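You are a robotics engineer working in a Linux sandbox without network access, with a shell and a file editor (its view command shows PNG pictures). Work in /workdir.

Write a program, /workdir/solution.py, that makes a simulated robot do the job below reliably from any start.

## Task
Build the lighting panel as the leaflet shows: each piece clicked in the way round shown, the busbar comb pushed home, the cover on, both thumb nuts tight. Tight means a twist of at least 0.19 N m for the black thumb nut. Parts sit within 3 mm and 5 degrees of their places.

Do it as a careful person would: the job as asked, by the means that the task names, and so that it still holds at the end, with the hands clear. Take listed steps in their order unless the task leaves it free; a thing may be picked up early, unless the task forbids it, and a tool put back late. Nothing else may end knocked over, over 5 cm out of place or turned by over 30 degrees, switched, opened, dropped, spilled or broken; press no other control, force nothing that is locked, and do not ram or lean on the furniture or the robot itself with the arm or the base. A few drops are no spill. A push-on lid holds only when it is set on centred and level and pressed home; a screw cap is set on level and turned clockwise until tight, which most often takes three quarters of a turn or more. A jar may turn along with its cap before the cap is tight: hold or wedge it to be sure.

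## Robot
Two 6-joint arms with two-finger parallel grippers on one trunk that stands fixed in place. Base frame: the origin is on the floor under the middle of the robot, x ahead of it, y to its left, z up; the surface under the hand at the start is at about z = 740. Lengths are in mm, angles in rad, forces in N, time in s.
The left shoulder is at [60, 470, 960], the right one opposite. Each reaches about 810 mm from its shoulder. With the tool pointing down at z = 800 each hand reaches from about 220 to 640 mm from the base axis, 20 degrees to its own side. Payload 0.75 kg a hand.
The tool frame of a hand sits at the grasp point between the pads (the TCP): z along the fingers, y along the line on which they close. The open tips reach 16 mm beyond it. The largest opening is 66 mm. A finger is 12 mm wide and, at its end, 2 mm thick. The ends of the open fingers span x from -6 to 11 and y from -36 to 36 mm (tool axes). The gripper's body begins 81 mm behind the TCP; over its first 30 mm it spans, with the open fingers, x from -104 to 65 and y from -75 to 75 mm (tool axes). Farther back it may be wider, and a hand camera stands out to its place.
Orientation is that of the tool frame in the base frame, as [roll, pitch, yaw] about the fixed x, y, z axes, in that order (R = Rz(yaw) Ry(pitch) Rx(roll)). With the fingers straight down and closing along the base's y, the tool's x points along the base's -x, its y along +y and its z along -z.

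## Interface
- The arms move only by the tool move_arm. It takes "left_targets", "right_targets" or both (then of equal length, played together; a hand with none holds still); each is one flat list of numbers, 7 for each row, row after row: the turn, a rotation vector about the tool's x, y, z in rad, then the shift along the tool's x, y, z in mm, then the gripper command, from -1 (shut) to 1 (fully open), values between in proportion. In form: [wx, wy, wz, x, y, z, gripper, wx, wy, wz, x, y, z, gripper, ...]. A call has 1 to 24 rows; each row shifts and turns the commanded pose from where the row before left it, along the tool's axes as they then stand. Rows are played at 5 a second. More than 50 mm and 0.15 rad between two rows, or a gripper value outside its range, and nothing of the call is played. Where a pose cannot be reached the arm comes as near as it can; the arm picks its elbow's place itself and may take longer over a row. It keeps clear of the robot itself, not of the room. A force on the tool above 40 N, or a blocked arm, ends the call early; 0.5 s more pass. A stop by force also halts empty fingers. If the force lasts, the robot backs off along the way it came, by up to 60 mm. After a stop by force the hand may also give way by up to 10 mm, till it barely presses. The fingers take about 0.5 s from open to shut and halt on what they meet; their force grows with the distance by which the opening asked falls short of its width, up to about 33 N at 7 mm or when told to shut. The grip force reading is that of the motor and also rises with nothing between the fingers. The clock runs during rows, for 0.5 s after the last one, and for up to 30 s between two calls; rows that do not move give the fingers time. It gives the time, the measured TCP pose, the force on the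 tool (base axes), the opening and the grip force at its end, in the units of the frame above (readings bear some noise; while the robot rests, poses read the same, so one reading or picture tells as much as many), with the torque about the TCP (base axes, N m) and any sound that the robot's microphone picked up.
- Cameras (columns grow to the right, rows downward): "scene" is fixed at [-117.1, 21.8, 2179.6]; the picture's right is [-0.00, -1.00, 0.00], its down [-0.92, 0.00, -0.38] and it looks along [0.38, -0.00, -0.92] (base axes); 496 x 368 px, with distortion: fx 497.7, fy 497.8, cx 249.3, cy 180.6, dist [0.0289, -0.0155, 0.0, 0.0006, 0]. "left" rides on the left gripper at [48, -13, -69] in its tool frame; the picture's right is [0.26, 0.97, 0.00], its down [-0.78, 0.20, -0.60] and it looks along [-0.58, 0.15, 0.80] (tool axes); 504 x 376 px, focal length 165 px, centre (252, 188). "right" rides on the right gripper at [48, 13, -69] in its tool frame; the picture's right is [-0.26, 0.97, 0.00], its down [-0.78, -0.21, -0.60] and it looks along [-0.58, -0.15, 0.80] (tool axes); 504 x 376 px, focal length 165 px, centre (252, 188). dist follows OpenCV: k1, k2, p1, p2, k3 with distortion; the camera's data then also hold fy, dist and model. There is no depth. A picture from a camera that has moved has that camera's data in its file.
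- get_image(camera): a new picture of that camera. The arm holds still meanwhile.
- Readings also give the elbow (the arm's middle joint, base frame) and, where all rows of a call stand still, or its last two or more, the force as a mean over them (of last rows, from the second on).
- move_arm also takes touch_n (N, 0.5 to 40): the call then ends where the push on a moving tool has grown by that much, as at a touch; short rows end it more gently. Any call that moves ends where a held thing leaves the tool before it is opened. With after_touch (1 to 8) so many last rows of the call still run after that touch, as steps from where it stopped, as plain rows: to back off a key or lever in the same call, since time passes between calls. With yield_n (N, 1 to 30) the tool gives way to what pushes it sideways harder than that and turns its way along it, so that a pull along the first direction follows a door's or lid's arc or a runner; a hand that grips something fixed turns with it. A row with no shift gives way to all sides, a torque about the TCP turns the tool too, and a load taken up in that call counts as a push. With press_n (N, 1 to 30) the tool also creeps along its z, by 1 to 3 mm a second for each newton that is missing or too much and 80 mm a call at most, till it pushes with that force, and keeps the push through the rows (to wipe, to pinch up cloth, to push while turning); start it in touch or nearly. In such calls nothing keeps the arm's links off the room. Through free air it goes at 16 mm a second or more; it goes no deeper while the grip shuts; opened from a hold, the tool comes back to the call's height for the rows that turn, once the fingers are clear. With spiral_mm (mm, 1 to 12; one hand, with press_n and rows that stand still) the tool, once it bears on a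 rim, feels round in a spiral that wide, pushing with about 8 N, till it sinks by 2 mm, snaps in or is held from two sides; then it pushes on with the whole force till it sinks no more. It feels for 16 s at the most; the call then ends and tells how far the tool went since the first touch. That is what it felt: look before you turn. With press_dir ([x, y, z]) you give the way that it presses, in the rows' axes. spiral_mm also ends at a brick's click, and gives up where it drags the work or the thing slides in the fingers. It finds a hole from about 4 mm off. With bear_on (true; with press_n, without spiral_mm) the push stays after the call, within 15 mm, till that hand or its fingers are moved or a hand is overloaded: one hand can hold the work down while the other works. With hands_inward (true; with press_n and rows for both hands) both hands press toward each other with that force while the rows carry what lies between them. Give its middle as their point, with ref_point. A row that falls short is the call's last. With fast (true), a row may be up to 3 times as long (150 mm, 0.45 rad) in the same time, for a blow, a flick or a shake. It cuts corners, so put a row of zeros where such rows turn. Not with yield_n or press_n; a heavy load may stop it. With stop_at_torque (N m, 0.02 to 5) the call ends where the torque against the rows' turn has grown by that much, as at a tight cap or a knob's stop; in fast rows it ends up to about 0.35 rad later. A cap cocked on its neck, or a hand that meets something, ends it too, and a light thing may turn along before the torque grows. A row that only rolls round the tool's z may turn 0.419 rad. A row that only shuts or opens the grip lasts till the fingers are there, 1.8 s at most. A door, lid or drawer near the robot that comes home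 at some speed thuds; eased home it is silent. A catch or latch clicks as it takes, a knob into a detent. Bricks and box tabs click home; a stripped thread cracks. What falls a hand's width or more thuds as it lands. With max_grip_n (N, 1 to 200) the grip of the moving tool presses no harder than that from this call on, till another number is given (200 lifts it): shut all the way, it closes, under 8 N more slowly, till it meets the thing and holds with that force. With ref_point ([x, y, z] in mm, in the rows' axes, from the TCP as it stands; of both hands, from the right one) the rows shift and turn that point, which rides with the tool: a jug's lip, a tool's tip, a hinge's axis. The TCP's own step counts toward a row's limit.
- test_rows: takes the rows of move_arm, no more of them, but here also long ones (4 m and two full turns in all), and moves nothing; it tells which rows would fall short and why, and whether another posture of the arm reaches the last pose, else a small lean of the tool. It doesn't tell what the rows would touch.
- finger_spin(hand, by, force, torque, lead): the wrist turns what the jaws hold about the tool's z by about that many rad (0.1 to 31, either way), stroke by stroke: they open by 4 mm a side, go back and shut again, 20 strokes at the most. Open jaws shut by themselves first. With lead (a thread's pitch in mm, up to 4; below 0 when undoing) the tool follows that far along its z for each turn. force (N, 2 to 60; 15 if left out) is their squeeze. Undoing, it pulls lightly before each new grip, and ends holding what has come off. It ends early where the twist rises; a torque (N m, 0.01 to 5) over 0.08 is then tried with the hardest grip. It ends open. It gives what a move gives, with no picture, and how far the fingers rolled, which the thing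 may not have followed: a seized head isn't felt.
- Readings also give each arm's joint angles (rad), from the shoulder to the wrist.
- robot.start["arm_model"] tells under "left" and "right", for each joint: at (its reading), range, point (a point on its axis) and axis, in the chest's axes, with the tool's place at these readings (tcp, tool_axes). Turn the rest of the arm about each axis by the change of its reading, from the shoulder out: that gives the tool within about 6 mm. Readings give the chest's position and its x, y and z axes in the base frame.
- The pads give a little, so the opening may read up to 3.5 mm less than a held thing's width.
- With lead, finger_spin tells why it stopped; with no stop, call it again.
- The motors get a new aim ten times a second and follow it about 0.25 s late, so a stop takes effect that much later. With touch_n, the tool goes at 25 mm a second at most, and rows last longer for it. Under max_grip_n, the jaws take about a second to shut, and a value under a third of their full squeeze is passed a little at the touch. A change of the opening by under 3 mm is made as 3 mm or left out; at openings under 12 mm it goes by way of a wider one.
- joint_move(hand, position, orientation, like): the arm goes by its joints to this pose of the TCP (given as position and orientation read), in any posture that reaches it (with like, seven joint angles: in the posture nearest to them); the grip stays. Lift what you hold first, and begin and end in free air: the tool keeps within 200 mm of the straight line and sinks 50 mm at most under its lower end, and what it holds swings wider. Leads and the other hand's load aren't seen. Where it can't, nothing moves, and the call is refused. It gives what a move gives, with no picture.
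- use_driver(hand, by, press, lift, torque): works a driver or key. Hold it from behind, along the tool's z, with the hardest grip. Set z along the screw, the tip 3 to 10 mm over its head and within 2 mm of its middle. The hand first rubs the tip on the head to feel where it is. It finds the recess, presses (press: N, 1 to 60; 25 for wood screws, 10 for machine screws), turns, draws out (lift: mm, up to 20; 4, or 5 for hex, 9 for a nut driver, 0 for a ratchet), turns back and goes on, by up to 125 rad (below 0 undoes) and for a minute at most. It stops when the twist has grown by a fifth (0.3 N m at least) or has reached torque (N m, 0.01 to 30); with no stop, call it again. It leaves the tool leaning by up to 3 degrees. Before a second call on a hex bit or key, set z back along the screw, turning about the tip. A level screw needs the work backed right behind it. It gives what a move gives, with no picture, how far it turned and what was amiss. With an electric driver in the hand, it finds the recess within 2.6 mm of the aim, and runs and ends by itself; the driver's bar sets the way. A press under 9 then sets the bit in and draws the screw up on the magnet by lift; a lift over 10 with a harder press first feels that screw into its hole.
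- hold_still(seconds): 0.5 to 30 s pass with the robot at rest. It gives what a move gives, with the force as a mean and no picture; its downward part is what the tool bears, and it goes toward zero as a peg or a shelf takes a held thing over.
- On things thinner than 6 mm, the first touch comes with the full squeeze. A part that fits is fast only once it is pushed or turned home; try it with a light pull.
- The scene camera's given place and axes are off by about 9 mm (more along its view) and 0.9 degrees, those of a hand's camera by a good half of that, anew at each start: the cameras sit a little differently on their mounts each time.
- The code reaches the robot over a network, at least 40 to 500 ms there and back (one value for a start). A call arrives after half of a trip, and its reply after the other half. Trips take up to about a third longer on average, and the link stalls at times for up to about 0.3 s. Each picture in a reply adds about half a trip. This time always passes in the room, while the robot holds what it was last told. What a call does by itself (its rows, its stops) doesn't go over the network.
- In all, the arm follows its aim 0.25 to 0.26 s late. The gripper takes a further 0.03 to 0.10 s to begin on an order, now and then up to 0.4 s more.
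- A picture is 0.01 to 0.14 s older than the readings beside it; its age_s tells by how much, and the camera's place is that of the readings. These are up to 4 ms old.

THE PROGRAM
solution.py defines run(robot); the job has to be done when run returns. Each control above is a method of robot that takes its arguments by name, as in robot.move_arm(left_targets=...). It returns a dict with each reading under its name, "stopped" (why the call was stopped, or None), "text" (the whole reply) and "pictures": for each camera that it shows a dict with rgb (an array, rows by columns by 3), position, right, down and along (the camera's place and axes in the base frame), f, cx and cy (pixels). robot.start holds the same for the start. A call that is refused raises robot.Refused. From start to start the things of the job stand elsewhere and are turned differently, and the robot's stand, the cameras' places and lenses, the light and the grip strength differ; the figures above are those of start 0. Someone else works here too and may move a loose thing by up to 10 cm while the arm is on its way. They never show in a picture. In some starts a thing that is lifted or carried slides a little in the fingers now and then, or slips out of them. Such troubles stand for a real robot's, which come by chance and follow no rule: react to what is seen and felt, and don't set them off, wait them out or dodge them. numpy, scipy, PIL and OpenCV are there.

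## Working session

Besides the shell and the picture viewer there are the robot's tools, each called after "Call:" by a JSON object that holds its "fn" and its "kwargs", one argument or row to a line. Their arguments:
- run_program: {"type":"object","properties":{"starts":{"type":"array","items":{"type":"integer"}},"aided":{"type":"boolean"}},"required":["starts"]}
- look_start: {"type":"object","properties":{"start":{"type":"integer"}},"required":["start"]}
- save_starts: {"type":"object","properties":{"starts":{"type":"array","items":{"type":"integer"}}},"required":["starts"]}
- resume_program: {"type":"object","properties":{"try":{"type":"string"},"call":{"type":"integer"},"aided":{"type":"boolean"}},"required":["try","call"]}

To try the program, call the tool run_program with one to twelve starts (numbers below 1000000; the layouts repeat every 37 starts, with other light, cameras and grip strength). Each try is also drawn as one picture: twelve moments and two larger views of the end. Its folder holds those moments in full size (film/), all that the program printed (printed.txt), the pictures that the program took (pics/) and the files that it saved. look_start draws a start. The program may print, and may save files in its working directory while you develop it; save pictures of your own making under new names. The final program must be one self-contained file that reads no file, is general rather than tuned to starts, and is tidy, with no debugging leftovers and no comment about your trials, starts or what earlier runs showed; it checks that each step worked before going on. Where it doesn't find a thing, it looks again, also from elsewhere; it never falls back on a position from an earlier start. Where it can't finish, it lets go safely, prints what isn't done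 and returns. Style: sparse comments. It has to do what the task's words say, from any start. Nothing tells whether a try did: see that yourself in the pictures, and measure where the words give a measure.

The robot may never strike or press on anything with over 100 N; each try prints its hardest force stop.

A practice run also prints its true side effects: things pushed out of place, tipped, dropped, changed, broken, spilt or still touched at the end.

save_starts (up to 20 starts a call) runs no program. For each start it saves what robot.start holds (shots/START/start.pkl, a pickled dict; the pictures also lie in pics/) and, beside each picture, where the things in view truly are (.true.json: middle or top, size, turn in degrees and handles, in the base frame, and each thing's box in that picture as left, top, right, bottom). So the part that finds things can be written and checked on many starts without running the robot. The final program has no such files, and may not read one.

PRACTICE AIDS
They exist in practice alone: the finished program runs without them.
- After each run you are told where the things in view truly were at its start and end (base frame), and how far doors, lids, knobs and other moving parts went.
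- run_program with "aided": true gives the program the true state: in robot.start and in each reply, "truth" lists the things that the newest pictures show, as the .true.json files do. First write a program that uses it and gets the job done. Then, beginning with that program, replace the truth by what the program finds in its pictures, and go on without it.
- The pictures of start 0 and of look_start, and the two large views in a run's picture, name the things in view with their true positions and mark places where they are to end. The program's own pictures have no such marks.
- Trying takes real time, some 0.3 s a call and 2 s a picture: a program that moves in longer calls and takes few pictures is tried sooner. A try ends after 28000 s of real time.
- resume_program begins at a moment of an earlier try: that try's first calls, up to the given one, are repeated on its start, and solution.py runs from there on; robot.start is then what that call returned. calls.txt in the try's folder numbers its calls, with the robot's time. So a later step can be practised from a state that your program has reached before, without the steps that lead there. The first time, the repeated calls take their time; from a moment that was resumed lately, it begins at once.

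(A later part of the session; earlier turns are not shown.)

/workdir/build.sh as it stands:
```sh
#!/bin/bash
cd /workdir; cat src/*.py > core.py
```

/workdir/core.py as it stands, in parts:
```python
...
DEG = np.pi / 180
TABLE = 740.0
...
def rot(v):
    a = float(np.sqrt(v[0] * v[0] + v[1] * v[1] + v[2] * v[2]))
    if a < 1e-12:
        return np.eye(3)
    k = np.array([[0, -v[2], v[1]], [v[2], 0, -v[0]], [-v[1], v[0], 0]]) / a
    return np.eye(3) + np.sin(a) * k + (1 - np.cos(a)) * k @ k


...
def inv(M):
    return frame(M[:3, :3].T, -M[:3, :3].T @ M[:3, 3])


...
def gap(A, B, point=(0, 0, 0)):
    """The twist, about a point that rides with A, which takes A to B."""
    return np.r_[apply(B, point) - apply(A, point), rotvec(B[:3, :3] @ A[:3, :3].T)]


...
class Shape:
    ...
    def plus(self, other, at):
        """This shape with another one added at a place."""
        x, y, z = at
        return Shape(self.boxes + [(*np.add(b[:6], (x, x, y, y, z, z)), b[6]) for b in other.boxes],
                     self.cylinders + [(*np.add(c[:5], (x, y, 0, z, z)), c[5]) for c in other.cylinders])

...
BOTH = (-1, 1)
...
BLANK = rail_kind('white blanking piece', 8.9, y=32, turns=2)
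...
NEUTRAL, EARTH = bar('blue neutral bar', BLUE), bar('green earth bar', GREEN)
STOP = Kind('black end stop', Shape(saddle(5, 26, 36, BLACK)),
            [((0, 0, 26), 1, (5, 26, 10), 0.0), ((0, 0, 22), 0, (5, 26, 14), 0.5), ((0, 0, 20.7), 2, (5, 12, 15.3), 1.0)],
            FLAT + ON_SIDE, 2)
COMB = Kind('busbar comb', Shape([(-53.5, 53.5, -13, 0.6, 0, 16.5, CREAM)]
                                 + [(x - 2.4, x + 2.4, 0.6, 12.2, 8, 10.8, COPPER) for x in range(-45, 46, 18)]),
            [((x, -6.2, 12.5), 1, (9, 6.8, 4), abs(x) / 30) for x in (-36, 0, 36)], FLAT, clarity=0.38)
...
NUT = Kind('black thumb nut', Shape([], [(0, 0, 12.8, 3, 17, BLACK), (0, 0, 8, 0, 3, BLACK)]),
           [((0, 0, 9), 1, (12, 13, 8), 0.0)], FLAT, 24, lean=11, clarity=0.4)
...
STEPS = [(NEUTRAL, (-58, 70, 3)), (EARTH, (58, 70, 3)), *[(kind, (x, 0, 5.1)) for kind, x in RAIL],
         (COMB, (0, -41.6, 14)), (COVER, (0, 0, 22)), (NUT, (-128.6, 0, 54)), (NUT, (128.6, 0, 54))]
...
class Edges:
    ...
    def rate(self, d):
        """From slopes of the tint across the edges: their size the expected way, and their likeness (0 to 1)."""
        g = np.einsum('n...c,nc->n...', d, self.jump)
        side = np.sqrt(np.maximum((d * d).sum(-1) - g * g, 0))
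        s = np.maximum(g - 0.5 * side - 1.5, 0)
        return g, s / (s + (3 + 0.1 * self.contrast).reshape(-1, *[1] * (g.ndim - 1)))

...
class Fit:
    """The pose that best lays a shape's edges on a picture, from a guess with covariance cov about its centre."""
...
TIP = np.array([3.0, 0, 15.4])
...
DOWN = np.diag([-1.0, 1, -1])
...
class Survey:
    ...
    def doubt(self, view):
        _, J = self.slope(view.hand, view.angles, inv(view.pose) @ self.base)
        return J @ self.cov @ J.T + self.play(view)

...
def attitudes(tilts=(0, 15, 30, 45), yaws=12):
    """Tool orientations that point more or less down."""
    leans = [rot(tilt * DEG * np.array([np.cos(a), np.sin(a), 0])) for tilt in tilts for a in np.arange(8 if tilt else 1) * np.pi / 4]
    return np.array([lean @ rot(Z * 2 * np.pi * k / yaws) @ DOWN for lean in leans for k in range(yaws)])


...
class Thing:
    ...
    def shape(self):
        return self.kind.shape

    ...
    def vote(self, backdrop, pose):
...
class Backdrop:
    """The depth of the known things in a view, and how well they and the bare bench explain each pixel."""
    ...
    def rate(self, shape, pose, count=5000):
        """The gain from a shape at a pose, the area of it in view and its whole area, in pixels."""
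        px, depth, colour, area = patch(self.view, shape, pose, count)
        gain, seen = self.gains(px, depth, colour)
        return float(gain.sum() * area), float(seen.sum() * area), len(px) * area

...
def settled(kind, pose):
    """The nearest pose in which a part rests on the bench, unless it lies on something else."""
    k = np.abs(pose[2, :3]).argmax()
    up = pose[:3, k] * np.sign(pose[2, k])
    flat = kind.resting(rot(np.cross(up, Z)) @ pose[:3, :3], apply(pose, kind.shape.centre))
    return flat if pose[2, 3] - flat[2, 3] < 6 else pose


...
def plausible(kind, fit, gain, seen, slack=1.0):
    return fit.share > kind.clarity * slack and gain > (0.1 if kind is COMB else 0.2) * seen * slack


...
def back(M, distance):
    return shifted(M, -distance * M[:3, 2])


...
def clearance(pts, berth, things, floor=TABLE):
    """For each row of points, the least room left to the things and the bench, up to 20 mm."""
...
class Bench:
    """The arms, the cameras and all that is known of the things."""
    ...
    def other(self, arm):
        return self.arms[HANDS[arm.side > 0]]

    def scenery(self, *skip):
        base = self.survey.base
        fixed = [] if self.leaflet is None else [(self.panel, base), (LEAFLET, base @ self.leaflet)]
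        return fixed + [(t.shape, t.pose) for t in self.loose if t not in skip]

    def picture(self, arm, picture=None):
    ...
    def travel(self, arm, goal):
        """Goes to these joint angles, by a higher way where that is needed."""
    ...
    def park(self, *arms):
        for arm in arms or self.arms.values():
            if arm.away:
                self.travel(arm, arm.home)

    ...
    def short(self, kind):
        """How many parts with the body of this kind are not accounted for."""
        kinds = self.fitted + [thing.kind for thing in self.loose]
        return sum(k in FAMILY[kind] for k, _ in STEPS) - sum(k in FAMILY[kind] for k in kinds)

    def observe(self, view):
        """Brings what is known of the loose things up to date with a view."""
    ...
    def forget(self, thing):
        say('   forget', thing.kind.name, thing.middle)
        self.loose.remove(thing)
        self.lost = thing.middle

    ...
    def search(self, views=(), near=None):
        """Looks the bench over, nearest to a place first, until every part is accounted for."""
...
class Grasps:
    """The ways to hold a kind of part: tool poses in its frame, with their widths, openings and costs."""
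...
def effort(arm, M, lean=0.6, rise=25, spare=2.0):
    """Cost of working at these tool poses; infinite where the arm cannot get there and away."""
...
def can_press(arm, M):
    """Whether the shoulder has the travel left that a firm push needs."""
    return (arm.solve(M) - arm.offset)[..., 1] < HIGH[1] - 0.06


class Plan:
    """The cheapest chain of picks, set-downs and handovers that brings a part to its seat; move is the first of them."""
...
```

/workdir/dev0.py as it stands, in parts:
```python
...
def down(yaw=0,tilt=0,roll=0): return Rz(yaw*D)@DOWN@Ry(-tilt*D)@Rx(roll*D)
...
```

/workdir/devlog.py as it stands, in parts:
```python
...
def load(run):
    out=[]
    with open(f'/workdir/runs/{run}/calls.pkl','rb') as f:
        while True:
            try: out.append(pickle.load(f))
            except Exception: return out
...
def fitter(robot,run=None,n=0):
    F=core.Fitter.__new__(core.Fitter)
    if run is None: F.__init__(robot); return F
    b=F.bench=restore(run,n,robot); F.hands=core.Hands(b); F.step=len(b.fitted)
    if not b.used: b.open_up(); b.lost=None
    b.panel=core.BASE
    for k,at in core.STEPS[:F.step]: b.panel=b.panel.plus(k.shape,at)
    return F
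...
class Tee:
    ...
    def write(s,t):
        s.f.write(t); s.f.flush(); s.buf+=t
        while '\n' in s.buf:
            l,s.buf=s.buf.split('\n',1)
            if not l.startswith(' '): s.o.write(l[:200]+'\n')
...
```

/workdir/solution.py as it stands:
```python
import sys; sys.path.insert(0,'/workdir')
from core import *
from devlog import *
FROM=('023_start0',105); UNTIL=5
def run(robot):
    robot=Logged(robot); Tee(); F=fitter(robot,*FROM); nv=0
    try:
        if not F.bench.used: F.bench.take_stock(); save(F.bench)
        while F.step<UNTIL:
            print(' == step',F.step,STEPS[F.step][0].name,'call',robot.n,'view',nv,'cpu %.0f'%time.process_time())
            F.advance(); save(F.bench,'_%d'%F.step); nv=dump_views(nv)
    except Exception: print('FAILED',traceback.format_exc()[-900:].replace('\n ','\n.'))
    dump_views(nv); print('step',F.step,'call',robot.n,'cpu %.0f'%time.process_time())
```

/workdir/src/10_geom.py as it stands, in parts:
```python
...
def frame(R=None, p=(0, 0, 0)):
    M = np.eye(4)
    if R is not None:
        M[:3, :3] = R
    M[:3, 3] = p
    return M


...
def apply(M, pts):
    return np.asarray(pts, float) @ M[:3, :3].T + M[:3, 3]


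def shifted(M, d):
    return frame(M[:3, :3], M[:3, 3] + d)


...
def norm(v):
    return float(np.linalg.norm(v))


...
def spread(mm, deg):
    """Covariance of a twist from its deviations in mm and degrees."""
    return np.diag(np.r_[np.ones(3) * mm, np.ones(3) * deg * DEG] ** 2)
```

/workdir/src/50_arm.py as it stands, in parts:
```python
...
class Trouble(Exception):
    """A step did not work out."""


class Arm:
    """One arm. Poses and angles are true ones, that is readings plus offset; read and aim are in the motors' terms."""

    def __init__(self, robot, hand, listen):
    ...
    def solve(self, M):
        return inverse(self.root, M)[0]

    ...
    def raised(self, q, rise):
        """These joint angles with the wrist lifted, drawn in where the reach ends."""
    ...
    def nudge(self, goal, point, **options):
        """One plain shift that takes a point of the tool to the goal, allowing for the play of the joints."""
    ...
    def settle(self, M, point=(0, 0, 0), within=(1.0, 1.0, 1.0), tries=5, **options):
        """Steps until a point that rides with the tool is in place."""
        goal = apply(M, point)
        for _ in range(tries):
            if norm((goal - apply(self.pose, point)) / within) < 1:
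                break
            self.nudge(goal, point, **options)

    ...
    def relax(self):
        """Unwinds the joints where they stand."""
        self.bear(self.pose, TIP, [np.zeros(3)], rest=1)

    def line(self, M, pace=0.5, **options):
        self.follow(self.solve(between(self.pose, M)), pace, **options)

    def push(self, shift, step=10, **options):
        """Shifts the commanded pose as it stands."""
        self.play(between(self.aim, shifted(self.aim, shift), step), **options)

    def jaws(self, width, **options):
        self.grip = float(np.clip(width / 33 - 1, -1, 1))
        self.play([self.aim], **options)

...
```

```bash
cd /workdir; cat runs/026_start0/log.txt | cut -c1-170 | tail -150; ls runs/026_start0
```

```text
   bear 28 [-0.2  0.2 -0.9] [-0.4  0.3 -1.2  0.5  0.2  0.1] [ 12.6 -10.8  23.2]
   bear 33 [-0.4  0.3 -1. ] [-0.4  0.4 -1.4  0.5  0.2  0.1] [ 13.9 -12.2  27.1]
   held 0.52 0.51 [ 0.  -0.   1.1 -1.5  0.3 -0. ] 14.9 inf
   panel 0.44 [-0.4 -1.3 -0.5 -0.1  0.5 -0.1] miss [ 0.7 -0.1  8.   0.1 -1.5 -0.4]
TROUBLE the green earth bar did not click in 334
  fit left 54 334 tilt 30.0
   held 0.54 0.54 [ 0.2 -0.  -0.2 -0.  -0.9 -0. ] 14.9 inf
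   panel 0.49 [-0.2 -1.9  0.   0.2  0.4 -0.2] miss [-4.4  0.1 18.2  0.8 -0.1  0.3]
   hover [0 0 9] [-0.5  0.1  9.  -0.3  0.  -0.6]
   held 0.56 0.56 [-0.2 -0.1 -0.  -0.3  0.6  0.1] 14.9 inf
   panel 0.46 [-0.1 -2.1 -0.1  0.1  0.4 -0.2] miss [-0.6 -0.3  8.9 -0.9 -0.2 -0.4]
   hover [0 0 7] [ 0.5 -0.  10.5  0.1 -0.2 -0. ]
   bear 2.5 [0.  0.  5.1] [-0.7 -0.5  2.4 -0.   0.1  0.3] [-3.9  2.   1.3]
   bear 2.5 [0.7 0.5 0.4] [-0.  -0.1  0.4 -0.3 -0.   0. ] [ 7.  -4.6  4.9]
   bear 7 [-0.  -0.1  0.4] [-0.2 -0.1  0.2 -0.2 -0.2  0.1] [ 5.5 -3.5  8.8]
   bear 13 [-0.2 -0.1  0.2] [-0.4  0.1 -0.  -0.  -0.1  0.3] [ 8.6 -6.8 12. ]
   bear 18 [-0.4  0.1 -0. ] [-0.4  0.4 -0.5  0.1 -0.   0.2] [12.4 -9.8 15.1]
   bear 23 [-0.4  0.4 -0.5] [-0.1  0.7 -1.8  0.2  0.1  0.2] [ 2.8 -4.2 18.8]
   held 0.62 0.62 [-0.  -0.1  0.5 -0.8  0.2  0.1] 14.9 inf
   panel 0.4 [-0.1 -1.6 -0.6 -0.1  0.5 -0.1] miss [ 0.5 -0.4 -0.  -0.  -0.4 -0. ]
 == step 2 red main switch call 357 view 33 cpu 8
  take right 216 357 tilt 15.0
   look 0.8 0.77 1.0 [-0.1  0.6 -0.   0.   0.2 -0.1] 238.1
   in [ 0.4  0.6 -1.   0.1 -0.2 -0. ] width 43.6 44.0
   held 0.6 0.6 [-0.5  0.7 -0.3  0.2  0.2  0.4] 43.6 963.07
  pass left 155 368 tilt 48.73
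   held 0.47 0.47 [ 0.  -0.1  0.1 -0.5  0.  -0. ] 43.6 2152.33
   in [ 0.8  0.2 -0.6  0.  -0.2 -0.1] width 35.0 35.8
   held 0.4 0.4 [-1.7 -1.5 -1.7  0.1 -0.7  0.1] 35.0 2773.04
  set left 155 380 tilt 30.0
   held 0.24 0.25 [ 0.7  0.9  0.9  1.9 -2.1 -0. ] 35.0 3769.9
   down 1 [-0.  -0.8  2.4 -0.1 -0.1 -0.1] [-5.9  0.4  2.2]
  take left 42 387 tilt 10.0
   forget white panel cover [399.1 410.5 766.2]
   look 0.68 0.49 1.0 [ 1.4 -1.3 -1.4 -0.2  0.4 -0.3] 5017.91
   in [ 0.6 -0.8  0.6 -0.1 -0.6 -0.4] width 44.6 45.0
   held 0.32 0.32 [ 0.2 -0.5  0.2 -1.7 -0.7  0.5] 44.6 6648.07
  fit left 42 395 tilt 10.0
   held 0.5 0.5 [ 0.1  0.9 -0.1  1.4 -0.1 -0.5] 44.6 8452.26
   panel 0.57 [ 0.2 -0.9 -0.1  0.1  0.3  0.1] miss [ 9.4 -1.5 21.8  0.3  1.1 -0.9]
   hover [ 2.5  0.  10. ] [ 2.7 -0.2 10.6 -1.   0.4 -0.2]
   held 0.5 0.5 [ 0.  0. -0.  0.  0. -0.] 44.6 10112.53
   panel 0.57 [ 0.1 -1.   0.1 -0.1  0.3  0.1] miss [ 2.4 -0.  10.7 -1.   0.6 -0.3]
   hover [0 0 7] [-0.1 -0.1  6.5 -0.1  0.1 -0.1]
   bear 2.5 [ 0.   0.  -0.8] [-0.1 -0.1 -0.3  0.2 -0.3 -0.1] [-0.2 -0.7  2.4]
   bear 7 [-0.1 -0.1 -0.3] [-0.3 -0.1 -0.4  0.2 -0.1 -0.1] [ 1.1 -0.9  3.2]
   bear 13 [-0.3 -0.1 -0.4] [-0.2 -0.1 -0.8 -0.  -0.1 -0.1] [ 2.4 -1.2 11. ]
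   bear 18 [-0.2 -0.1 -0.8] [-0.2  0.3 -1.2 -0.  -0.1 -0.1] [ 5.7 -4.1 16.8]
   bear 23 [-0.2  0.3 -1. ] [ 0.4  0.4 -2.2  0.1 -0.2 -0.1] [ 7.5 -5.  19.9]
   held 0.56 0.56 [-0.2  0.  -0.1  0.1  0.4  0. ] 44.6 11892.17
   panel 0.57 [-0.5 -0.9 -0.9  0.1 -0.6 -0.1] miss [ 0.3 -0.5 -0.8 -1.2 -0.3  0.1]
 == step 3 black earth leakage trip call 415 view 43 cpu 14
  take right 216 415 tilt 15.0
   look 0.79 0.68 1.0 [ 0.2  1.7 -0.3  0.2  0.1 -0.3] 36.26
   in [-0.2 -0.7 -0.2  0.1 -0.1 -0.1] width 43.6 44.0
   held 0.67 0.68 [-0.1 -0.1 -0.7 -0.4  1.   0. ] 43.6 621.01
  pass left 151 426 tilt 46.93
   held 0.43 0.43 [0.  0.  0.1 0.2 0.1 0.1] 43.6 982.9
   in [ 0.4 -0.8  1.3 -0.1  0.2 -0.3] width 35.3 35.8
   held 0.36 0.36 [-0.2 -0.   0.2  0.2 -0.8 -0.9] 35.3 1896.8
  set left 151 440 tilt 15.0
   held 0.29 0.29 [-0.5 -0.5  0.2 -0.2  0.7  0.6] 35.3 2932.26
   down 5 [-0.1  0.3 -1.4 -0.3  0.4  0. ] [-7.5  1.   5.2]
  take left 40 449 tilt 0.0
   look 0.51 0.4 1.0 [ 0.8  1.  -1.4  0.1  0.1  0.2] 3734.59
   in [ 0.3  0.7  1.  -0.3  0.   0. ] width 44.6 45.0
   held 0.31 0.31 [-0.1  0.5 -0.2  0.5  0.1  0.5] 44.6 4896.29
  fit left 40 457 tilt 0.0
   held 0.49 0.49 [-0.1 -0.3  0.1 -1.1  0.1 -0.6] 44.6 5962.49
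   panel 0.55 [-0.1 -0.3 -0.4 -0.2 -0.1  0. ] miss [13.1 -1.4 20.2 -0.5 -0.9 -0.8]
   hover [ 2.5  0.  10. ] [ 1.7 -0.4  9.6 -0.4  0.1  0.2]
   held 0.53 0.53 [-0.   0.2  0.   0.4 -0.   0.1] 44.6 6932.45
   panel 0.52 [-0.2 -0.3 -0.4  0.1 -0.1  0.1] miss [ 1.5 -0.3  9.3 -0.4  0.2  0.3]
   hover [0 0 7] [ 0.3  0.1  7.8 -0.3  0.2  0.3]
   bear 2.5 [ 0.   0.  -0.8] [-0.4  0.2 -0.3  0.1 -0.1  0.1] [-1.7  1.   4.6]
   bear 7 [-0.4  0.2 -0.3] [-0.4  0.3 -0.5  0.1 -0.1  0.1] [-0.5 -0.4  7.1]
   bear 13 [-0.4  0.3 -0.5] [-0.5  0.5 -0.7  0.1 -0.1  0.1] [ 3.  -3.  13.6]
   bear 18 [-0.5  0.5 -0.7] [-0.3  0.6 -1.   0.1 -0.2  0.1] [ 3.9 -4.5 18. ]
   bear 23 [-0.3  0.6 -1. ] [ 0.1  0.8 -2.   0.1 -0.2  0.1] [ 0.2 -1.4 22.4]
   held 0.55 0.55 [ 0.   0.2  0.2  0.6 -0.2 -0. ] 44.6 7934.02
   panel 0.53 [ 0.3 -0.1 -2.   0.3 -0.7 -0. ] miss [-0.4 -0.3  0.4 -0.4  0.4  0.2]
 == step 4 green breaker call 476 view 53 cpu 17
  take right 153 476 tilt 0.0
   look 0.34 0.45 1.0 [-0.1 -0.   0.3 -0.1  0.   0.5] 1565.61
   in [ 0.1 -0.2 -0.2 -0.   0.  -0.3] width 17.2 17.8
   held 0.29 0.29 [-0.1  0.1  0.  -0.4 -0.2 -0.2] 17.2 1944.83
  pass left 3 485 tilt 45.01
   held 0.44 0.44 [-0.1  0.1  0.2  0.3  0.   0.2] 17.2 2353.15
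   in [-0.7 -0.7 -0.1  0.   0.3 -0.3] width 44.2 45.0
   held 0.5 0.5 [-0.  -1.9 -3.2  0.3  0.4  0.3] 44.2 2417.19
  set left 3 498 tilt 0.0
   held 0.73 0.73 [ 0.3 -0.3  0.1  0.2 -0.1 -0.1] 44.2 2490.41
   down 5 [-0.4  0.1 -1.8 -0.2  0.8  0.1] [-6.8 -0.5  2. ]
  take left 61 508 tilt 50.0
   look 0.64 0.51 1.0 [-0.1  0.3 -0.2 -0.6 -0.1  0.4] 2490.41
   in [-0.4 -0.5  0.  -0.1  0.1 -0.1] width 44.2 45.0
   held 0.6 0.6 [ 0.6 -1.6 -0.1 -0.8 -0.1 -0.6] 44.2 2934.26
  fit left 61 517 tilt 40.0
   held 0.58 0.58 [ 0.1 -0.   0.9 -0.3 -0.1 -0.1] 44.2 3765.98
   panel 0.57 [-0.6 -1.3 -0.1 -0.   0.4 -0.3] miss [10.4  1.3 22.8  0.5 -0.4 -0.1]
   hover [ 2.5  0.  10. ] [ 2.3  0.6  9.4 -0.6  0.6  0.1]
   held 0.66 0.67 [ 0.2 -0.  -0.8  0.2 -0.2  0. ] 44.2 4097.55
   panel 0.51 [-0.3 -1.3 -0.2 -0.1  0.2 -0.4] miss [ 2.2  0.5  8.8 -0.6  0.8  0.2]
   hover [0 0 7] [ 0.4 -0.3  6.9 -0.1 -0.1 -0.1]
   bear 2.5 [0.  0.  2.3] [ 0.9 -0.   4.3  0.3 -0.3 -0.1] [ 0.7 -3.3  1.7]
   bear 2.5 [-0.9  0.   2.3] [ 1.   0.   4.3  0.4 -0.3 -0.1] [ 1.1 -2.4  1.8]
   bear 2.5 [-1.9  0.   2.3] [ 1.  -0.   4.3  0.3 -0.3 -0.1] [ 2.9 -3.5  3.5]
   bear 2.5 [-3.  -1.1  2.3] [ 1.2  0.2  4.2  0.4 -0.4 -0.1] [ 5.4 -4.2  3.3]
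   bear 2.5 [-4.2 -2.4  2.2] [ 1.3  0.3  4.2  0.5 -0.6  0.1] [10.7 -8.2  1.2]
   bear 2.5 [-5.5 -3.8  2.2] [ 1.3  0.4  4.2  0.7 -0.7  0.1] [ 10.7 -10.7  -0.7]
   bear 2.5 [-6.8 -3.1  2.2] [ 1.2  0.3  4.2  0.7 -0.7  0.1] [ 10.1 -12.1  -1.9]
   bear 2.5 [-8.  -2.3  2.2] [ 1.   0.3  4.1  0.7 -0.6  0. ] [ 12.2 -12.2  -3. ]
   bear 2.5 [-9.  -1.4  2.1] [ 0.9  0.2  4.1  0.7 -0.6 -0. ] [ 12.1 -13.9  -3.8]
   bear 2.5 [-7.9 -1.7  2.1] [ 0.9  0.2  4.1  0.7 -0.6 -0.1] [ 11.  -12.3  -2.3]
   bear 2.5 [-10.1  -1.7   2.1] [ 0.8  0.4  4.1  0.9 -0.6 -0.2] [ 14.7 -14.1  -3.8]
   bear 2.5 [-10.1  -2.1   2.1] [ 0.8  0.5  4.   0.9 -0.6 -0.4] [ 13.8 -13.8  -1.8]
   bear 2.5 [-10.1  -2.6   2. ] [ 0.8  0.4  4.1  0.9 -0.6 -0.2] [ 15.4 -14.6  -2.3]
   bear 2.5 [-7.9 -4.1  2.1] [ 1.   0.7  4.   1.  -0.6 -0.2] [ 15.4 -13.9  -1.9]
   bear 2.5 [-7.8 -5.9  2. ] [ 1.2  0.7  4.1  1.  -0.7  0.2] [ 18.5 -16.4  -3. ]
   bear 2.5 [-7.9 -7.7  2.1] [ 1.3  0.8  4.1  1.2 -0.7  0.5] [ 20.2 -18.   -4.3]
   bear 2.5 [-10.1  -9.6   2.1] [ 1.5  1.2  4.   1.6 -0.9  0.7] [ 25.1 -21.3  -7.7]
   bear 2.5 [-10.1 -10.1   2. ] [ 1.3  1.2  3.8  1.7 -0.9  0.7] [ 26.4 -23.3  -8.3]
   bear 2.5 [-10.1 -10.1   1.8] [ 1.3  1.1  3.9  1.7 -1.   0.6] [ 25.  -23.   -8.5]
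   bear 2.5 [-10.1  -7.9   1.9] [ 1.3  1.2  3.8  1.8 -1.   0.7] [ 22.9 -21.6  -8.1]
   bear 2.5 [-10.1  -7.9   1.8] [ 1.1  1.2  3.7  1.8 -0.9  0.7] [ 23.1 -21.8  -8.4]
   bear 2.5 [-10.1  -7.9   1.7] [ 1.   1.2  3.7  1.8 -0.9  0.7] [ 23.1 -21.2  -9.4]
   bear 2.5 [-7.9 -7.9  1.7] [ 1.1  1.2  3.8  1.8 -0.9  0.7] [ 19.1 -19.7  -8.7]
   bear 2.5 [ -9.  -11.2   1.8] [ 1.3  1.3  3.7  1.8 -0.9  0.8] [ 25.5 -21.1  -8.1]
   bear 2.5 [ -9.  -11.2   1.7] [ 1.3  1.3  3.7  1.8 -0.9  0.9] [ 26.2 -23.2  -7.9]
   bear 2.5 [ -9.  -11.2   1.7] [ 1.3  1.3  3.7  1.8 -0.9  0.9] [ 26.7 -22.1  -9.1]
   bear 2.5 [-9.  -6.8  1.7] [ 0.9  1.4  3.7  1.9 -0.7  0.8] [ 17.  -18.7  -8.8]
   bear 2.5 [-9.  -6.   1.7] [ 0.6  1.3  3.7  1.9 -0.6  0.4] [ 15.5 -16.7  -6.8]
   bear 2.5 [-9.  -5.1  1.7] [ 0.5  1.2  3.6  1.9 -0.5  0.3] [ 12.4 -15.8  -5.8]
   bear 2.5 [-6.8 -6.3  1.6] [ 0.6  1.3  3.6  1.8 -0.5  0.3] [ 10.5 -12.3  -3.9]
   bear 2.5 [-5.2 -7.6  1.6] [ 0.8  1.2  3.6  1.7 -0.5  0.4] [ 13.2 -13.7  -3.3]
   bear 2.5 [-3.8 -8.7  1.6] [ 0.8  1.1  3.6  1.6 -0.5  0.4] [ 13.1 -12.9  -3.2]
   bear 2.5 [-6.8 -9.   1.6] [ 1.   1.2  3.8  1.7 -0.6  0.5] [ 18.6 -16.1  -4.5]
   bear 2.5 [-10.   -9.    1.8] [ 1.   1.2  3.7  1.7 -0.7  0.4] [ 22.9 -20.1  -6.8]
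   bear 2.5 [-11.2  -9.    1.7] [ 1.1  1.3  3.8  1.8 -0.9  0.3] [ 22.4 -21.   -6.2]
   held 0.61 0.61 [-0.2  0.4  0.9  0.5  0.2 -0.1] 44.2 4945.14
   panel 0.51 [-0.5 -1.  -0.3 -0.2  0.2 -0.2] miss [0.5 1.3 4.9 1.6 0.1 0.2]
   hover [1 0 7] [ 1.3 -0.5  7.5 -0.7  0.5  0.2]
   bear 2.5 [1.  0.  2.2] [ 0.9 -0.1  1.5  0.1 -0.2 -0. ] [ 4.1 -4.4  1.3]
   bear 7 [ 0.9 -0.1  1.5] [ 0.3  0.4  0.8  0.4  0.3 -0.4] [ 1.1 -4.1  4.4]
   bear 13 [0.3 0.4 0.8] [ 0.5  0.5 -0.1  0.3  0.1 -0.3] [ 1.4 -2.6 13.9]
   bear 18 [ 0.5  0.5 -0.1] [ 0.6  0.7 -0.5  0.4  0.1 -0.3] [ 2.5 -2.4 17.6]
   bear 23 [ 0.6  0.7 -0.5] [ 0.4  0.8 -1.4  0.4  0.3 -0.3] [ 1.6 -3.8 18.9]
   held 0.6 0.61 [-0.1  0.4  0.   1.   0.3  0. ] 44.2 5790.91
   panel 0.51 [-0.1 -1.2 -0.3 -0.3  0.2 -0.2] miss [-1.  -0.2 -0.4  0.2  1.5 -0.4]
step 5 call 579 cpu 21
calls.pkl
calls.txt
film
film.png
log.txt
pics
printed.txt
solution.py
state_0159_1.pkl
state_0357_2.pkl
state_0415_3.pkl
state_0476_4.pkl
state_0579_5.pkl
views
```

View /workdir/start0/pics/000_scene.png

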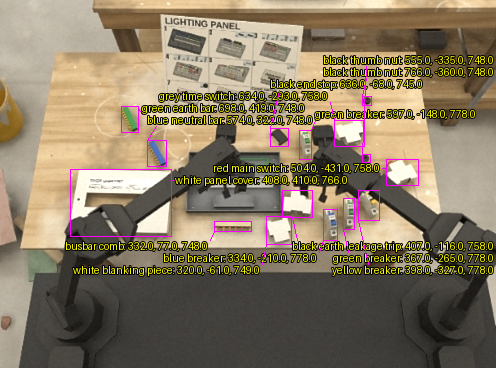

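```bash
cd /workdir; cat > src/90_job.py <<'EOF'
# ---------------------------------------------------------------- handling

ON_BENCH = spread((4, 4, 1.2), (0.4, 0.4, 3))
IN_HAND = spread((1.5, 0.7, 1.5), (1, 3, 1.5))
SLID = spread((5, 1, 5), (2, 10, 4))
SKEWED = spread((5, 3, 5), (6, 8, 8))
SHOW = []


def say(*words):
    print(*[np.round(w, 1) if isinstance(w, np.ndarray) else round(float(w), 2) if isinstance(w, (float, np.floating)) else w for w in words])


def six(t):
    return np.r_[t[:3], t[3:] / DEG]


class Hands:
    """Picking up, handing over and setting down. A grasp is (tool pose in the part's frame, width, opening)."""

    def __init__(self, bench):
        self.bench = bench

    def close_in(self, arm, thing, grasp, pose, slack=3):
        """Moves in from behind a grasp and shuts the fingers on the part."""
        G, width, opening = grasp
        M = pose @ G
        arm.grip = opening / 33 - 1
        arm.line(back(M, 17))
        arm.settle(back(M, 15), TIP, 3.0, 2)
        arm.settle(M, TIP, 1.3, 3)
        err = six(gap(M, arm.pose, TIP))
        hold = inv(arm.pose) @ pose
        hold[1, 3] -= apply(hold, G[:3, 3])[1]
        arm.jaws(0, rest=1)
        say('   in', err, 'width', arm.width, width)
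        if not -4.5 < arm.width - width < slack:
            arm.jaws(opening, rest=1)
            arm.line(back(M, 45))
            raise Trouble('the fingers missed the %s' % thing.kind.name)
        arm.load, arm.hold, arm.span = thing, hold, arm.width

    def take(self, arm, thing, grasp, pose):
        """Picks a part up as if it lay at this pose."""
        bench, kind, (G, width, opening) = self.bench, thing.kind, grasp
        if kind is NUT:
            thing.pose = pose
        before, skew = thing.pose, inv(thing.pose) @ pose
        askew = not np.allclose(skew, np.eye(4), atol=1e-3)
        bench.park(bench.other(arm))
        arm.grip = 1.0
        M = back(pose @ G, 45)
        bench.travel(arm, arm.raised(arm.solve(M), max(0.0, TABLE + 75 - M[2, 3])))
        view = bench.picture(arm)
        bench.observe(view)
        if thing not in bench.loose or thing.kind is not kind or norm(gap(before, thing.pose)[3:]) > 0.3:
            raise Changed('the %s is not as it was' % kind.name)
        fit = Fit(view, thing.shape, thing.pose, ON_BENCH, bench.scenery(thing))
        gain, seen, whole = Backdrop(view, bench.scenery(thing)).rate(thing.shape, fit.pose)
        say('   look', fit.share, gain / max(seen, 1), seen / max(whole, 1), six(gap(before, fit.pose)), thing.margin)
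        SHOW.append((view, [(thing.shape, fit.pose)]))
        if not plausible(kind, fit, gain, seen, 0.7):
            bench.forget(thing)
            raise Changed('the %s is not where it was' % kind.name)
        self.close_in(arm, thing, (G, width, min(66, opening + 10 * askew)), fit.pose @ skew, 9 if askew else 3)
        arm.line(shifted(arm.pose, Z * 28))
        self.inspect(arm, [(hold, SKEWED) for hold in (arm.hold, arm.hold @ inv(skew)) if askew])

    def inspect(self, arm, guesses=()):
        """Measures how the part sits in the fingers, and gives the view."""
        bench, thing, tool = self.bench, arm.load, arm.pose
        view, kind = bench.picture(arm), thing.kind
        A = carry(tool[:3, 3], thing.middle) @ np.kron(np.eye(2), tool[:3, :3])
        fits = [Fit(view, thing.shape, tool @ hold, A @ cov @ A.T, bench.scenery(thing))
                for hold, cov in [(arm.hold, IN_HAND), (arm.hold, SLID), *guesses]]
        fit = max(fits, key=lambda f: f.share + 0.03 * (f is fits[0]))
        thing.vote(Backdrop(view, []), fit.pose)
        say('   held', *[f.share for f in fits], six(fit.twist), arm.width, thing.margin)
        SHOW.append((view, [(thing.shape, fit.pose)]))
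        arm.hold = inv(tool) @ thing.pose
        if thing.kind is not kind or not np.allclose(thing.pose, fit.pose):
            raise Changed('the %s was mistaken' % kind.name)
        return view

    def carry(self, arm, pose):
        M = pose @ inv(arm.hold)
        if arm.room(M) < -2:
            raise Trouble('the %s cannot be carried there' % arm.load.kind.name)
        self.bench.travel(arm, arm.solve(M))
        return self.inspect(arm)

    def release(self, arm, extra=14):
        arm.relax()
        arm.load = None
        arm.jaws(arm.width + extra, rest=1)
        arm.line(back(arm.pose, 42))

    def lay(self, arm, thing, grasp, pose):
        bench = self.bench
        bench.park(bench.other(arm))
        bench.observe(self.carry(arm, shifted(pose, Z * 25)))
        M, middle = pose @ inv(arm.hold), apply(arm.hold, thing.shape.centre)
        if bench.room(arm, M[None], load=False)[0] < -2.5 or clearance(apply(pose, thing.kind.skin)[None], 0.0, bench.scenery(thing), 0)[0] < -0.5:
            raise Changed('no room to set the %s down' % thing.kind.name)
        arm.line(shifted(M, Z * 5))
        for depth in (1, 3, 5):
            goal = apply(shifted(M, -Z * depth), middle)
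            arm.nudge(np.r_[apply(arm.pose, middle)[:2], goal[2]], middle)
            if apply(arm.pose, middle)[2] > goal[2] + 1.5:
                break
        say('   down', depth, six(gap(M, arm.pose, middle)), arm.force)
        self.release(arm)
        thing.pose = settled(thing.kind, thing.pose)

    def receive(self, arm, thing, grasp, pose):
        bench, giver = self.bench, self.bench.other(arm)
        bench.park(arm)
        self.carry(giver, pose)
        arm.grip = grasp[2] / 33 - 1
        bench.travel(arm, arm.solve(back(thing.pose @ grasp[0], 45)))
        self.close_in(arm, thing, grasp, thing.pose)
        self.release(giver)
        bench.park(giver)
        self.inspect(arm)

    def press(self, spot, way, attitudes, width, travel=0.0):
        """Pushes with the fingertips at a spot of the panel until something snaps home; gives how far they went."""
        bench, base = self.bench, self.bench.survey.base
        M = base @ np.array([frame(R, spot - R @ TIP) for R in attitudes])
        way, options = base[:3, :3] @ way, []
        for arm in bench.arms.values():
            cost = effort(arm, M, 0.8)
            for k in np.flatnonzero(np.isfinite(cost) & can_press(arm, M)):
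                room = bench.room(arm, np.array([shifted(M[k], -4 * way), back(shifted(M[k], -4 * way), 25)]), width).min()
                options += [(cost[k] + 2 * np.exp(-room / 2), arm, M[k])] * int(room > -1)
        if not options:
            raise Trouble('found no way to press')
        _, arm, M = min(options, key=lambda option: option[0])
        bench.park(bench.other(arm))
        arm.grip = width / 33 - 1
        bench.travel(arm, arm.solve(back(shifted(M, -5 * way), 30)))
        view = bench.picture(arm)
        fit = Fit(view, bench.panel, base, bench.survey.doubt(view), bench.scenery()[1:])
        SHOW.append((view, [(bench.panel, fit.pose)]))
        M = fit.pose @ inv(base) @ M
        arm.line(shifted(M, -5 * way))
        arm.settle(shifted(M, -4 * way), TIP, 1.2, 4)
        say('   press', arm.hand, fit.share, six(fit.twist), six(gap(M, arm.pose, TIP)))
        bench.heard, gone = '', 0.0
        for force in (2, 2, 3, 4, 7, 12, 17, 22, 27, 32)[3 * (not travel):]:
            arm.bear(shifted(M, way * min(gone + 7, travel)), TIP, [way * force * k for k in (0.6, 1)])
            gone = gap(M, arm.pose, TIP)[:3] @ way
            say('   pushed', force, gone, gap(M, arm.pose, TIP)[:3] @ base[:3, :3], arm.force @ base[:3, :3])
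            if 'snap' in bench.heard:
                break
        arm.relax()
        arm.line(shifted(arm.pose, -5 * way))
        arm.line(back(arm.pose, 35))
        return gone


EOF
cat > src/92_fit.py <<'EOF'
# ---------------------------------------------------------------- fitting

SPOTS = np.mgrid[-3:3.1:0.5, -3:3.1:0.5].reshape(2, -1).T


class Seating:
    """Brings a held part into its seat. Offsets and misses are in the base's axes."""

    def __init__(self, hands, arm, seat):
        self.hands, self.bench, self.arm, self.seat = hands, hands.bench, arm, seat
        self.local, self.axes = inv(self.bench.survey.base) @ seat, self.bench.survey.base[:3, :3]

    @property
    def foot(self):
        return self.arm.hold[:3, 3]

    @property
    def miss(self):
        t = gap(self.seat, self.arm.pose @ self.arm.hold)
        return np.r_[t[:3] @ self.axes, t[3:] @ self.axes / DEG]

    def tool(self, offset):
        return shifted(self.seat, self.axes @ offset) @ inv(self.arm.hold)

    def sight(self, view=None):
        """Measures the part and the seat in one picture."""
        bench, thing = self.bench, self.arm.load
        view = view or self.hands.inspect(self.arm)
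        fit = Fit(view, bench.panel, bench.survey.base, bench.survey.doubt(view), [(thing.shape, thing.pose)])
        SHOW[-1][1].append((bench.panel, fit.pose))
        self.seat = fit.pose @ self.local
        say('   panel', fit.share, six(fit.twist), 'miss', self.miss)

    def arrive(self, way):
        """Follows the offsets of a way in, looking at each."""
        self.bench.park(self.bench.other(self.arm))
        self.sight(self.hands.carry(self.arm, shifted(self.seat, self.axes @ way[0])))
        for offset in way[1:]:
            self.hover(offset)
            self.sight()
        self.bench.heard = ''

    def hover(self, offset, within=(1.2, 1.2, 2.0)):
        M = self.tool(offset)
        if np.abs(self.miss[3:]).max() > 0.6 or norm(self.miss[:3] - offset) > 14:
            self.arm.line(M)
        self.arm.settle(M, self.foot, np.abs(self.axes @ within), 4)
        say('   hover', np.array(offset), self.miss)

    def bear(self, force, offset):
        self.arm.bear(self.tool(offset), self.foot, [-Z * force * k for k in (0.5, 1)])
        say('   bear', force, np.array(offset), self.miss, self.arm.force)

    def peck(self, rim, window, tries=7):
        """Lowers the part at one spot after another until it passes the height of the rim."""
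        belief, trim = np.exp(-0.5 * (SPOTS ** 2).sum(1) / 1.1 ** 2), np.zeros(2)

        def passes(spots):
            return np.exp(-0.5 * (((spots[..., None, :] - SPOTS) / window) ** 4).sum(-1))

        for k in range(tries):
            spot = SPOTS[(passes(SPOTS) @ belief).argmax()]
            self.hover((*spot, rim + 2.5), (0.9, 0.8, 2.0))
            self.arm.nudge(self.seat[:3, 3] + self.axes @ (*spot, rim - 3), self.foot)
            for force in (2, 5, 8):
                if self.miss[2] > rim - 2.6:
                    self.bear(force, (*(spot + trim), rim - 4))
            if self.miss[2] < rim - 2.6:
                return True
            belief *= 1 - 0.9 * passes(self.miss[:2])
            trim = np.clip(trim + 0.5 * (spot - self.miss[:2]), -1.5, 1.5)
            self.arm.relax()
            if k % 3 == 2:
                self.hover((*spot, rim + 3))
                self.sight()
        return False

    def click(self):
        """Presses ever harder until the part snaps in."""
        for force in (7, 13, 18, 23, 28, 32):
            if 'snap' not in self.bench.heard:
                self.bear(force, np.r_[self.miss[:2], np.clip(self.miss[2], -1, 2)])
        return 'snap' in self.bench.heard

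    def give_up(self, offset):
        self.arm.line(self.tool((*self.miss[:2], offset[2])))
        raise Trouble('the %s did not go in' % self.arm.load.kind.name)


def way_in(kind):
    if kind in (NEUTRAL, EARTH):
        return [(0, 0, 20), (0, 0, 9)]
    if kind is STOP:
        return [(4, 0, 75), (2.5, 0, 55), (1.5, 0, 10)]
    return [(7 if kind is BLANK else 12, 0, 20), (2.5, 0, 10)]


COMB_SHELF = np.array([0, -61, 14])


class Fitter:
    """Does the job, step by step."""

    def __init__(self, robot):
        self.bench = Bench(robot)
        self.hands = Hands(self.bench)
        self.grasps = {}

    @property
    def step(self):
        return len(self.bench.fitted)

    def plan(self, kind, at, failures):
        bench = self.bench
        if bench.short(kind) > 0:
            bench.search(near=bench.lost)
        if not self.grasps.get(kind):
            self.grasps[kind] = Grasps(kind, bench.arms.values())
        things = [t for t in bench.loose if t.kind is kind]
        held = [t for t in things if any(arm.load is t for arm in bench.arms.values())]
        seat = bench.survey.base @ frame(p=COMB_SHELF if kind is COMB else at)
        plan = min((Plan(bench, thing, self.grasps[kind], seat, failures) for thing in held or things), key=lambda p: p.cost, default=None)
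        if not plan or not plan.moves:
            raise Trouble('found no way to bring the %s' % kind.name)
        return plan

    def mount(self, thing):
        bench = self.bench
        bench.loose.remove(thing)
        bench.panel = bench.panel.plus(thing.shape, STEPS[self.step][1])
        bench.fitted.append(thing.kind)

    def clip(self, arm, thing, grasp, seat):
        seating, kind, way = Seating(self.hands, arm, seat), thing.kind, way_in(thing.kind)
        seating.arrive(way)
        if not seating.peck(4.8, (0.9, 0.9) if kind in (NEUTRAL, EARTH) else (2.0, 1.0)):
            seating.give_up(way[0])
        snapped = seating.click()
        self.hands.release(arm, 9)
        if not snapped or 'pop' in self.bench.heard:
            spot = seating.local[:3, 3] + ((0, 10, 68) if kind.shape.bounds[1, 2] > 60 else (0, 0, kind.shape.bounds[1, 2]))
            self.hands.press(spot, -Z, attitudes((0, 12, 24)), 0)
            if 'snap' not in self.bench.heard:
                raise Trouble('the %s did not click in' % kind.name)
        self.mount(thing)

    def comb(self, arm, thing, grasp, seat):
        seating = Seating(self.hands, arm, seat)
        seating.arrive([(0, 0, 45), (0, 0, 10)])
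        if not seating.peck(5.0, (0.9, 3.0)):
            seating.give_up((0, 0, 45))
        seating.bear(3, (*seating.miss[:2], -0.5))
        self.hands.release(arm, 6)
        leans = [rot(X * a * DEG) @ rot(Z * s * np.pi / 2) @ DOWN for a in (25, 35, 45, 55) for s in BOTH]
        self.hands.press(COMB_SHELF + (0, seating.miss[1] * 0 - 15, 7), Y, leans, 46, STEPS[self.step][1][1] - COMB_SHELF[1])
        if 'snap' not in self.bench.heard:
            raise Trouble('the comb did not go home')
        self.mount(thing)

    def recover(self):
        for arm in self.bench.arms.values():
            if arm.emptied:
                self.bench.forget(arm.load)
                arm.load = None
            if arm.adrift:
                arm.push(Z * 30)

    def advance(self):
        """Does the next step."""
        step, failures = self.step, []
        kind, at = STEPS[step]
        acts = {'take': self.hands.take, 'set': self.hands.lay, 'pass': self.hands.receive,
                'fit': {COMB: self.comb}.get(kind, self.clip)}
        for attempt in range(16):
            plan = self.plan(kind, at, failures)
            what, arm, k, pose = plan.moves[0]
            grasp = plan.grasps.pose[k], plan.grasps.width[k], plan.grasps.opening[k]
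            say(' ', ' '.join(w + a.hand[0].upper() for w, a, _, _ in plan.moves), k, 'cost', plan.cost, 'call', self.bench.robot.n,
                'tilt', np.arccos(-(pose @ grasp[0])[2, 2]) / DEG, 'room', float(arm.room(pose @ grasp[0])))
            try:
                acts[what](arm, plan.thing, grasp, pose)
            except Trouble as trouble:
                say('TROUBLE', trouble, self.bench.robot.n)
                failures += [(what, arm, grasp[0])] * (not isinstance(trouble, Changed))
                self.recover()
            if self.step > step:
                return
        raise Trouble('the %s could not be fitted' % kind.name)
EOF
python - <<'EOF'
import re
p='/workdir/src/50_arm.py'; s=open(p).read()
s=s.replace('''    """A step did not work out."""
''','''    """A step did not work out."""


class Changed(Trouble):
    """Things are not as the plan took them to be."""
''')
open(p,'w').write(s)
p='/workdir/devlog.py'; s=open(p).read()
s=s.replace("F.hands=core.Hands(b); F.step=len(b.fitted)","F.hands=core.Hands(b); F.grasps={}")
open(p,'w').write(s)
EOF
./build.sh; sed -i "s/^FROM=.*/FROM=('026_start0',579); UNTIL=12/" solution.py; python -c "import core"; cat runs/026_start0/calls.txt | tail -3
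```

```text
577 1233.4 s move_arm
578 1234.6 s move_arm
579 1236.8 s move_arm
```

Call:
{"fn": "resume_program", "kwargs": {
  "try": "026_start0",
  "call": 579,
  "aided": true
}}

```text
start 0: the program ran to its end; ended at 1659 s after 147 calls; force stops 0; side effects: none; picture: runs/027_start0/film.png
truly, at the start (base frame, mm): busbar comb middle [332.0, 77.0, 748.0], turned 89.0 degrees; white panel cover middle [408.0, 410.0, 766.0], turned -91.0 degrees; blue neutral bar middle [574.0, 322.0, 748.0], turned -150.0 degrees; green earth bar middle [698.0, 419.0, 748.0], turned -154.0 degrees; red main switch middle [504.0, -431.0, 758.0], turned 16.0 degrees; black earth leakage trip middle [407.0, -116.0, 758.0], turned -13.0 degrees; green breaker middle [367.0, -265.0, 778.0], turned -91.0 degrees; green breaker middle [597.0, -148.0, 778.0], turned -80.0 degrees; yellow breaker middle [398.0, -327.0, 778.0], turned -68.0 degrees; blue breaker middle [334.0, -210.0, 778.0], turned -81.0 degrees; blue breaker middle [521.0, -268.0, 778.0], turned -107.0 degrees; grey time switch middle [634.0, -293.0, 758.0], turned -170.0 degrees; white blanking piece middle [320.0, -61.0, 749.0], turned -166.0 degrees; black end stop middle [636.0, -68.0, 745.0], turned -52.0 degrees; black thumb nut middle [766.0, -360.0, 748.0], turned 75.0 degrees; black thumb nut middle [555.0, -335.0, 748.0], turned 175.0 degrees
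truly, at the end (base frame, mm): busbar comb middle [332.0, 77.0, 748.0], turned 89.0 degrees; white panel cover middle [374.0, 470.0, 766.0], turned -94.0 degrees; blue neutral bar middle [545.0, 133.0, 756.0], turned 90.0 degrees; green earth bar middle [545.0, 17.0, 756.0], turned 90.0 degrees; red main switch middle [475.0, 165.0, 784.0], turned -90.0 degrees; black earth leakage trip middle [475.0, 129.0, 784.0], turned -90.0 degrees; green breaker middle [475.0, 102.0, 784.0], turned -90.0 degrees; green breaker middle [475.0, 79.0, 783.0], turned -92.0 degrees; yellow breaker middle [398.0, -327.0, 778.0], turned -68.0 degrees; blue breaker middle [334.0, -210.0, 778.0], turned -81.0 degrees; blue breaker middle [521.0, -268.0, 778.0], turned -107.0 degrees; grey time switch middle [634.0, -293.0, 758.0], turned -170.0 degrees; white blanking piece middle [320.0, -61.0, 749.0], turned -166.0 degrees; black end stop middle [636.0, -68.0, 745.0], turned -52.0 degrees; black thumb nut middle [766.0, -360.0, 748.0], turned 75.0 degrees; black thumb nut middle [555.0, -335.0, 748.0], turned 175.0 degrees
TROUBLE the green breaker did not click in 628
TROUBLE the green breaker is not as it was 630
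FAILED Traceback (most recent call last):
. File "solution.py", line 11, in run
.   F.advance(); save(F.bench,'_%d'%F.step); nv=dump_views(nv)
.   ~~~~~~~~~^^
. File "/workdir/core.py", line 1962, in advance
.   plan = self.plan(kind, at, failures)
. File "/workdir/core.py", line 1911, in plan
.   raise Trouble('found no way to bring the %s' % kind.name)
core.Trouble: found no way to bring the green breaker

step 5 call 726 cpu 81
```

```bash
cd /workdir; cut -c1-170 runs/027_start0/log.txt | head -70; ls runs/027_start0/views
```

```text
 == step 5 green breaker call 579 view 0 cpu 0
  takeR fitR 31 cost 3.47 call 579 tilt 40.0 room 14.49
   look 0.51 0.47 1.0 [-0.8  1.1 -0.1 -0.   0.2  0. ] 791.5
   in [ 0.1 -0.9  0.4 -0.2  0.3 -0.1] width 44.2 45.0
   held 0.43 0.43 [-0.  -0.2 -0.3 -0.6  0.  -0.1] 44.2 1504.82
  fitR 272 cost 1.95 call 589 tilt 40.37 room 20.01
   held 0.58 0.58 [-0.2  0.1  0.1  0.1  0.4  0.2] 44.2 2223.6
   panel 0.5 [-0.2  0.9 -0.  -0.2  0.1  0. ] miss [12.1 -2.8 19.5 -0.4 -0.1  0.3]
   hover [ 2.5  0.  10. ] [ 3.1  0.4  9.7 -0.8 -0.6  0.1]
   held 0.57 0.57 [ 0.   0.1  0.2  0.  -0.   0.1] 44.2 2957.52
   panel 0.51 [-0.2  0.9  0.  -0.3  0.1 -0. ] miss [ 2.9  0.5  9.9 -0.9 -0.5  0.3]
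   hover [0.  0.  7.3] [ 0.4 -1.5  5.4  0.1  0.1  0.6]
   bear 2 [0.  0.  0.8] [ 2.7 -0.3  0.1 -0.2 -0.  -0.2] [0.  0.  5.1]
   bear 7 [ 2.7 -0.3  0.1] [ 4.  -0.3 -1.  -0.2  0.  -0.1] [7.1 7.9 8. ]
   bear 13 [ 4.  -0.3 -1. ] [ 4.4 -0.3 -1.1 -0.2  0.2 -0.4] [ 3.   3.3 11.8]
   bear 18 [ 4.4 -0.3 -1. ] [ 4.7 -0.1 -1.2 -0.1  0.1 -0.4] [ 9.1  9.4 17.3]
   bear 23 [ 4.7 -0.1 -1. ] [ 5.6  0.1 -1.5 -0.2  0.  -0.4] [ 1.3  0.7 21.8]
   bear 28 [ 5.6  0.1 -1. ] [ 6.2  0.4 -1.7 -0.1 -0.1 -0.2] [10.5  9.9 28.5]
   bear 32 [ 6.2  0.4 -1. ] [ 8.9  0.  -2.4 -0.4 -0.3 -0.2] [ 6.2  5.2 31.6]
   press left 0.57 [-0.7 -0.7 -0.7  0.1  0.2  0. ] [-0.1  0.   4.1  0.1  0.3 -0.3]
   pushed 4 -0.11 [-0.8 -0.1  0.1] [0.1 1.1 7.3]
   pushed 7 -0.0 [-1.1 -0.1  0. ] [ 2.4  3.3 10.4]
   pushed 12 0.4 [-2.4 -0.1 -0.4] [ 2.3  2.6 14.4]
   pushed 17 0.87 [-4.2  0.1 -0.9] [ 0.2  1.4 20.5]
   pushed 22 1.15 [-5.7  0.3 -1.2] [-1.3  1.1 25.2]
   pushed 27 1.45 [-6.   0.5 -1.4] [ 0.4  2.  30.7]
   pushed 32 1.65 [-6.2  0.4 -1.6] [-2.3 -2.3 30.5]
TROUBLE the green breaker did not click in 628
  takeL fitL 50 cost 0.59 call 628 tilt 10.67 room 58.3
   forget green breaker [463.9  77.5 781.6]
TROUBLE the green breaker is not as it was 630
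   forget black thumb nut [ 547.8 -331.6  748.5]
FAILED Traceback (most recent call last):
. File "solution.py", line 11, in run
.   F.advance(); save(F.bench,'_%d'%F.step); nv=dump_views(nv)
.   ~~~~~~~~~^^
. File "/workdir/core.py", line 1962, in advance
.   plan = self.plan(kind, at, failures)
. File "/workdir/core.py", line 1911, in plan
.   raise Trouble('found no way to bring the %s' % kind.name)
core.Trouble: found no way to bring the green breaker

step 5 call 726 cpu 81
000.jpg
001.jpg
002.jpg
003.jpg
004.jpg
```

```bash
cd /workdir; python - <<'EOF'
p='/workdir/src/92_fit.py'; s=open(p).read()
s=s.replace('''    def __init__(self, hands, arm, seat):
        self.hands, self.bench, self.arm, self.seat = hands, hands.bench, arm, seat
''','''    def __init__(self, hands, arm, seat, lean=np.zeros(3)):
        self.hands, self.bench, self.arm, self.seat, self.lean = hands, hands.bench, arm, seat, lean
''')
s=s.replace('''        self.arm.bear(self.tool(offset), self.foot, [-Z * force * k for k in (0.5, 1)])
''','''        push = self.axes @ (self.lean * (0.6 + 0.12 * force) - Z * force)
        self.arm.bear(self.tool(offset), self.foot, [push / 2, push])
''')
s=s.replace('''                self.bear(force, np.r_[self.miss[:2], np.clip(self.miss[2], -1, 2)])''','''                self.bear(force, np.clip(self.miss[:3], (-0.5, -0.5, -1), (0, 0.5, 2)))''')
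s=s.replace('''        seating, kind, way = Seating(self.hands, arm, seat), thing.kind, way_in(thing.kind)
        seating.arrive(way)
        if not seating.peck(4.8, (0.9, 0.9) if kind in (NEUTRAL, EARTH) else (2.0, 1.0)):
''','''        kind, way, on_rail = thing.kind, way_in(thing.kind), thing.kind not in (NEUTRAL, EARTH)
        seating = Seating(self.hands, arm, seat, -X * on_rail)
        seating.arrive(way)
        if not seating.peck(4.8, (3.0, 1.0) if on_rail else (0.9, 0.9)):
''')
s=s.replace('''            self.arm.nudge(self.seat[:3, 3] + self.axes @ (*spot, rim - 3), self.foot)
''','''            self.arm.nudge(self.seat[:3, 3] + self.axes @ (*spot, rim - 3), self.foot)
            say('   nudged', self.miss)
''')
open(p,'w').write(s)
EOF
./build.sh
```

```text
(no output)
```

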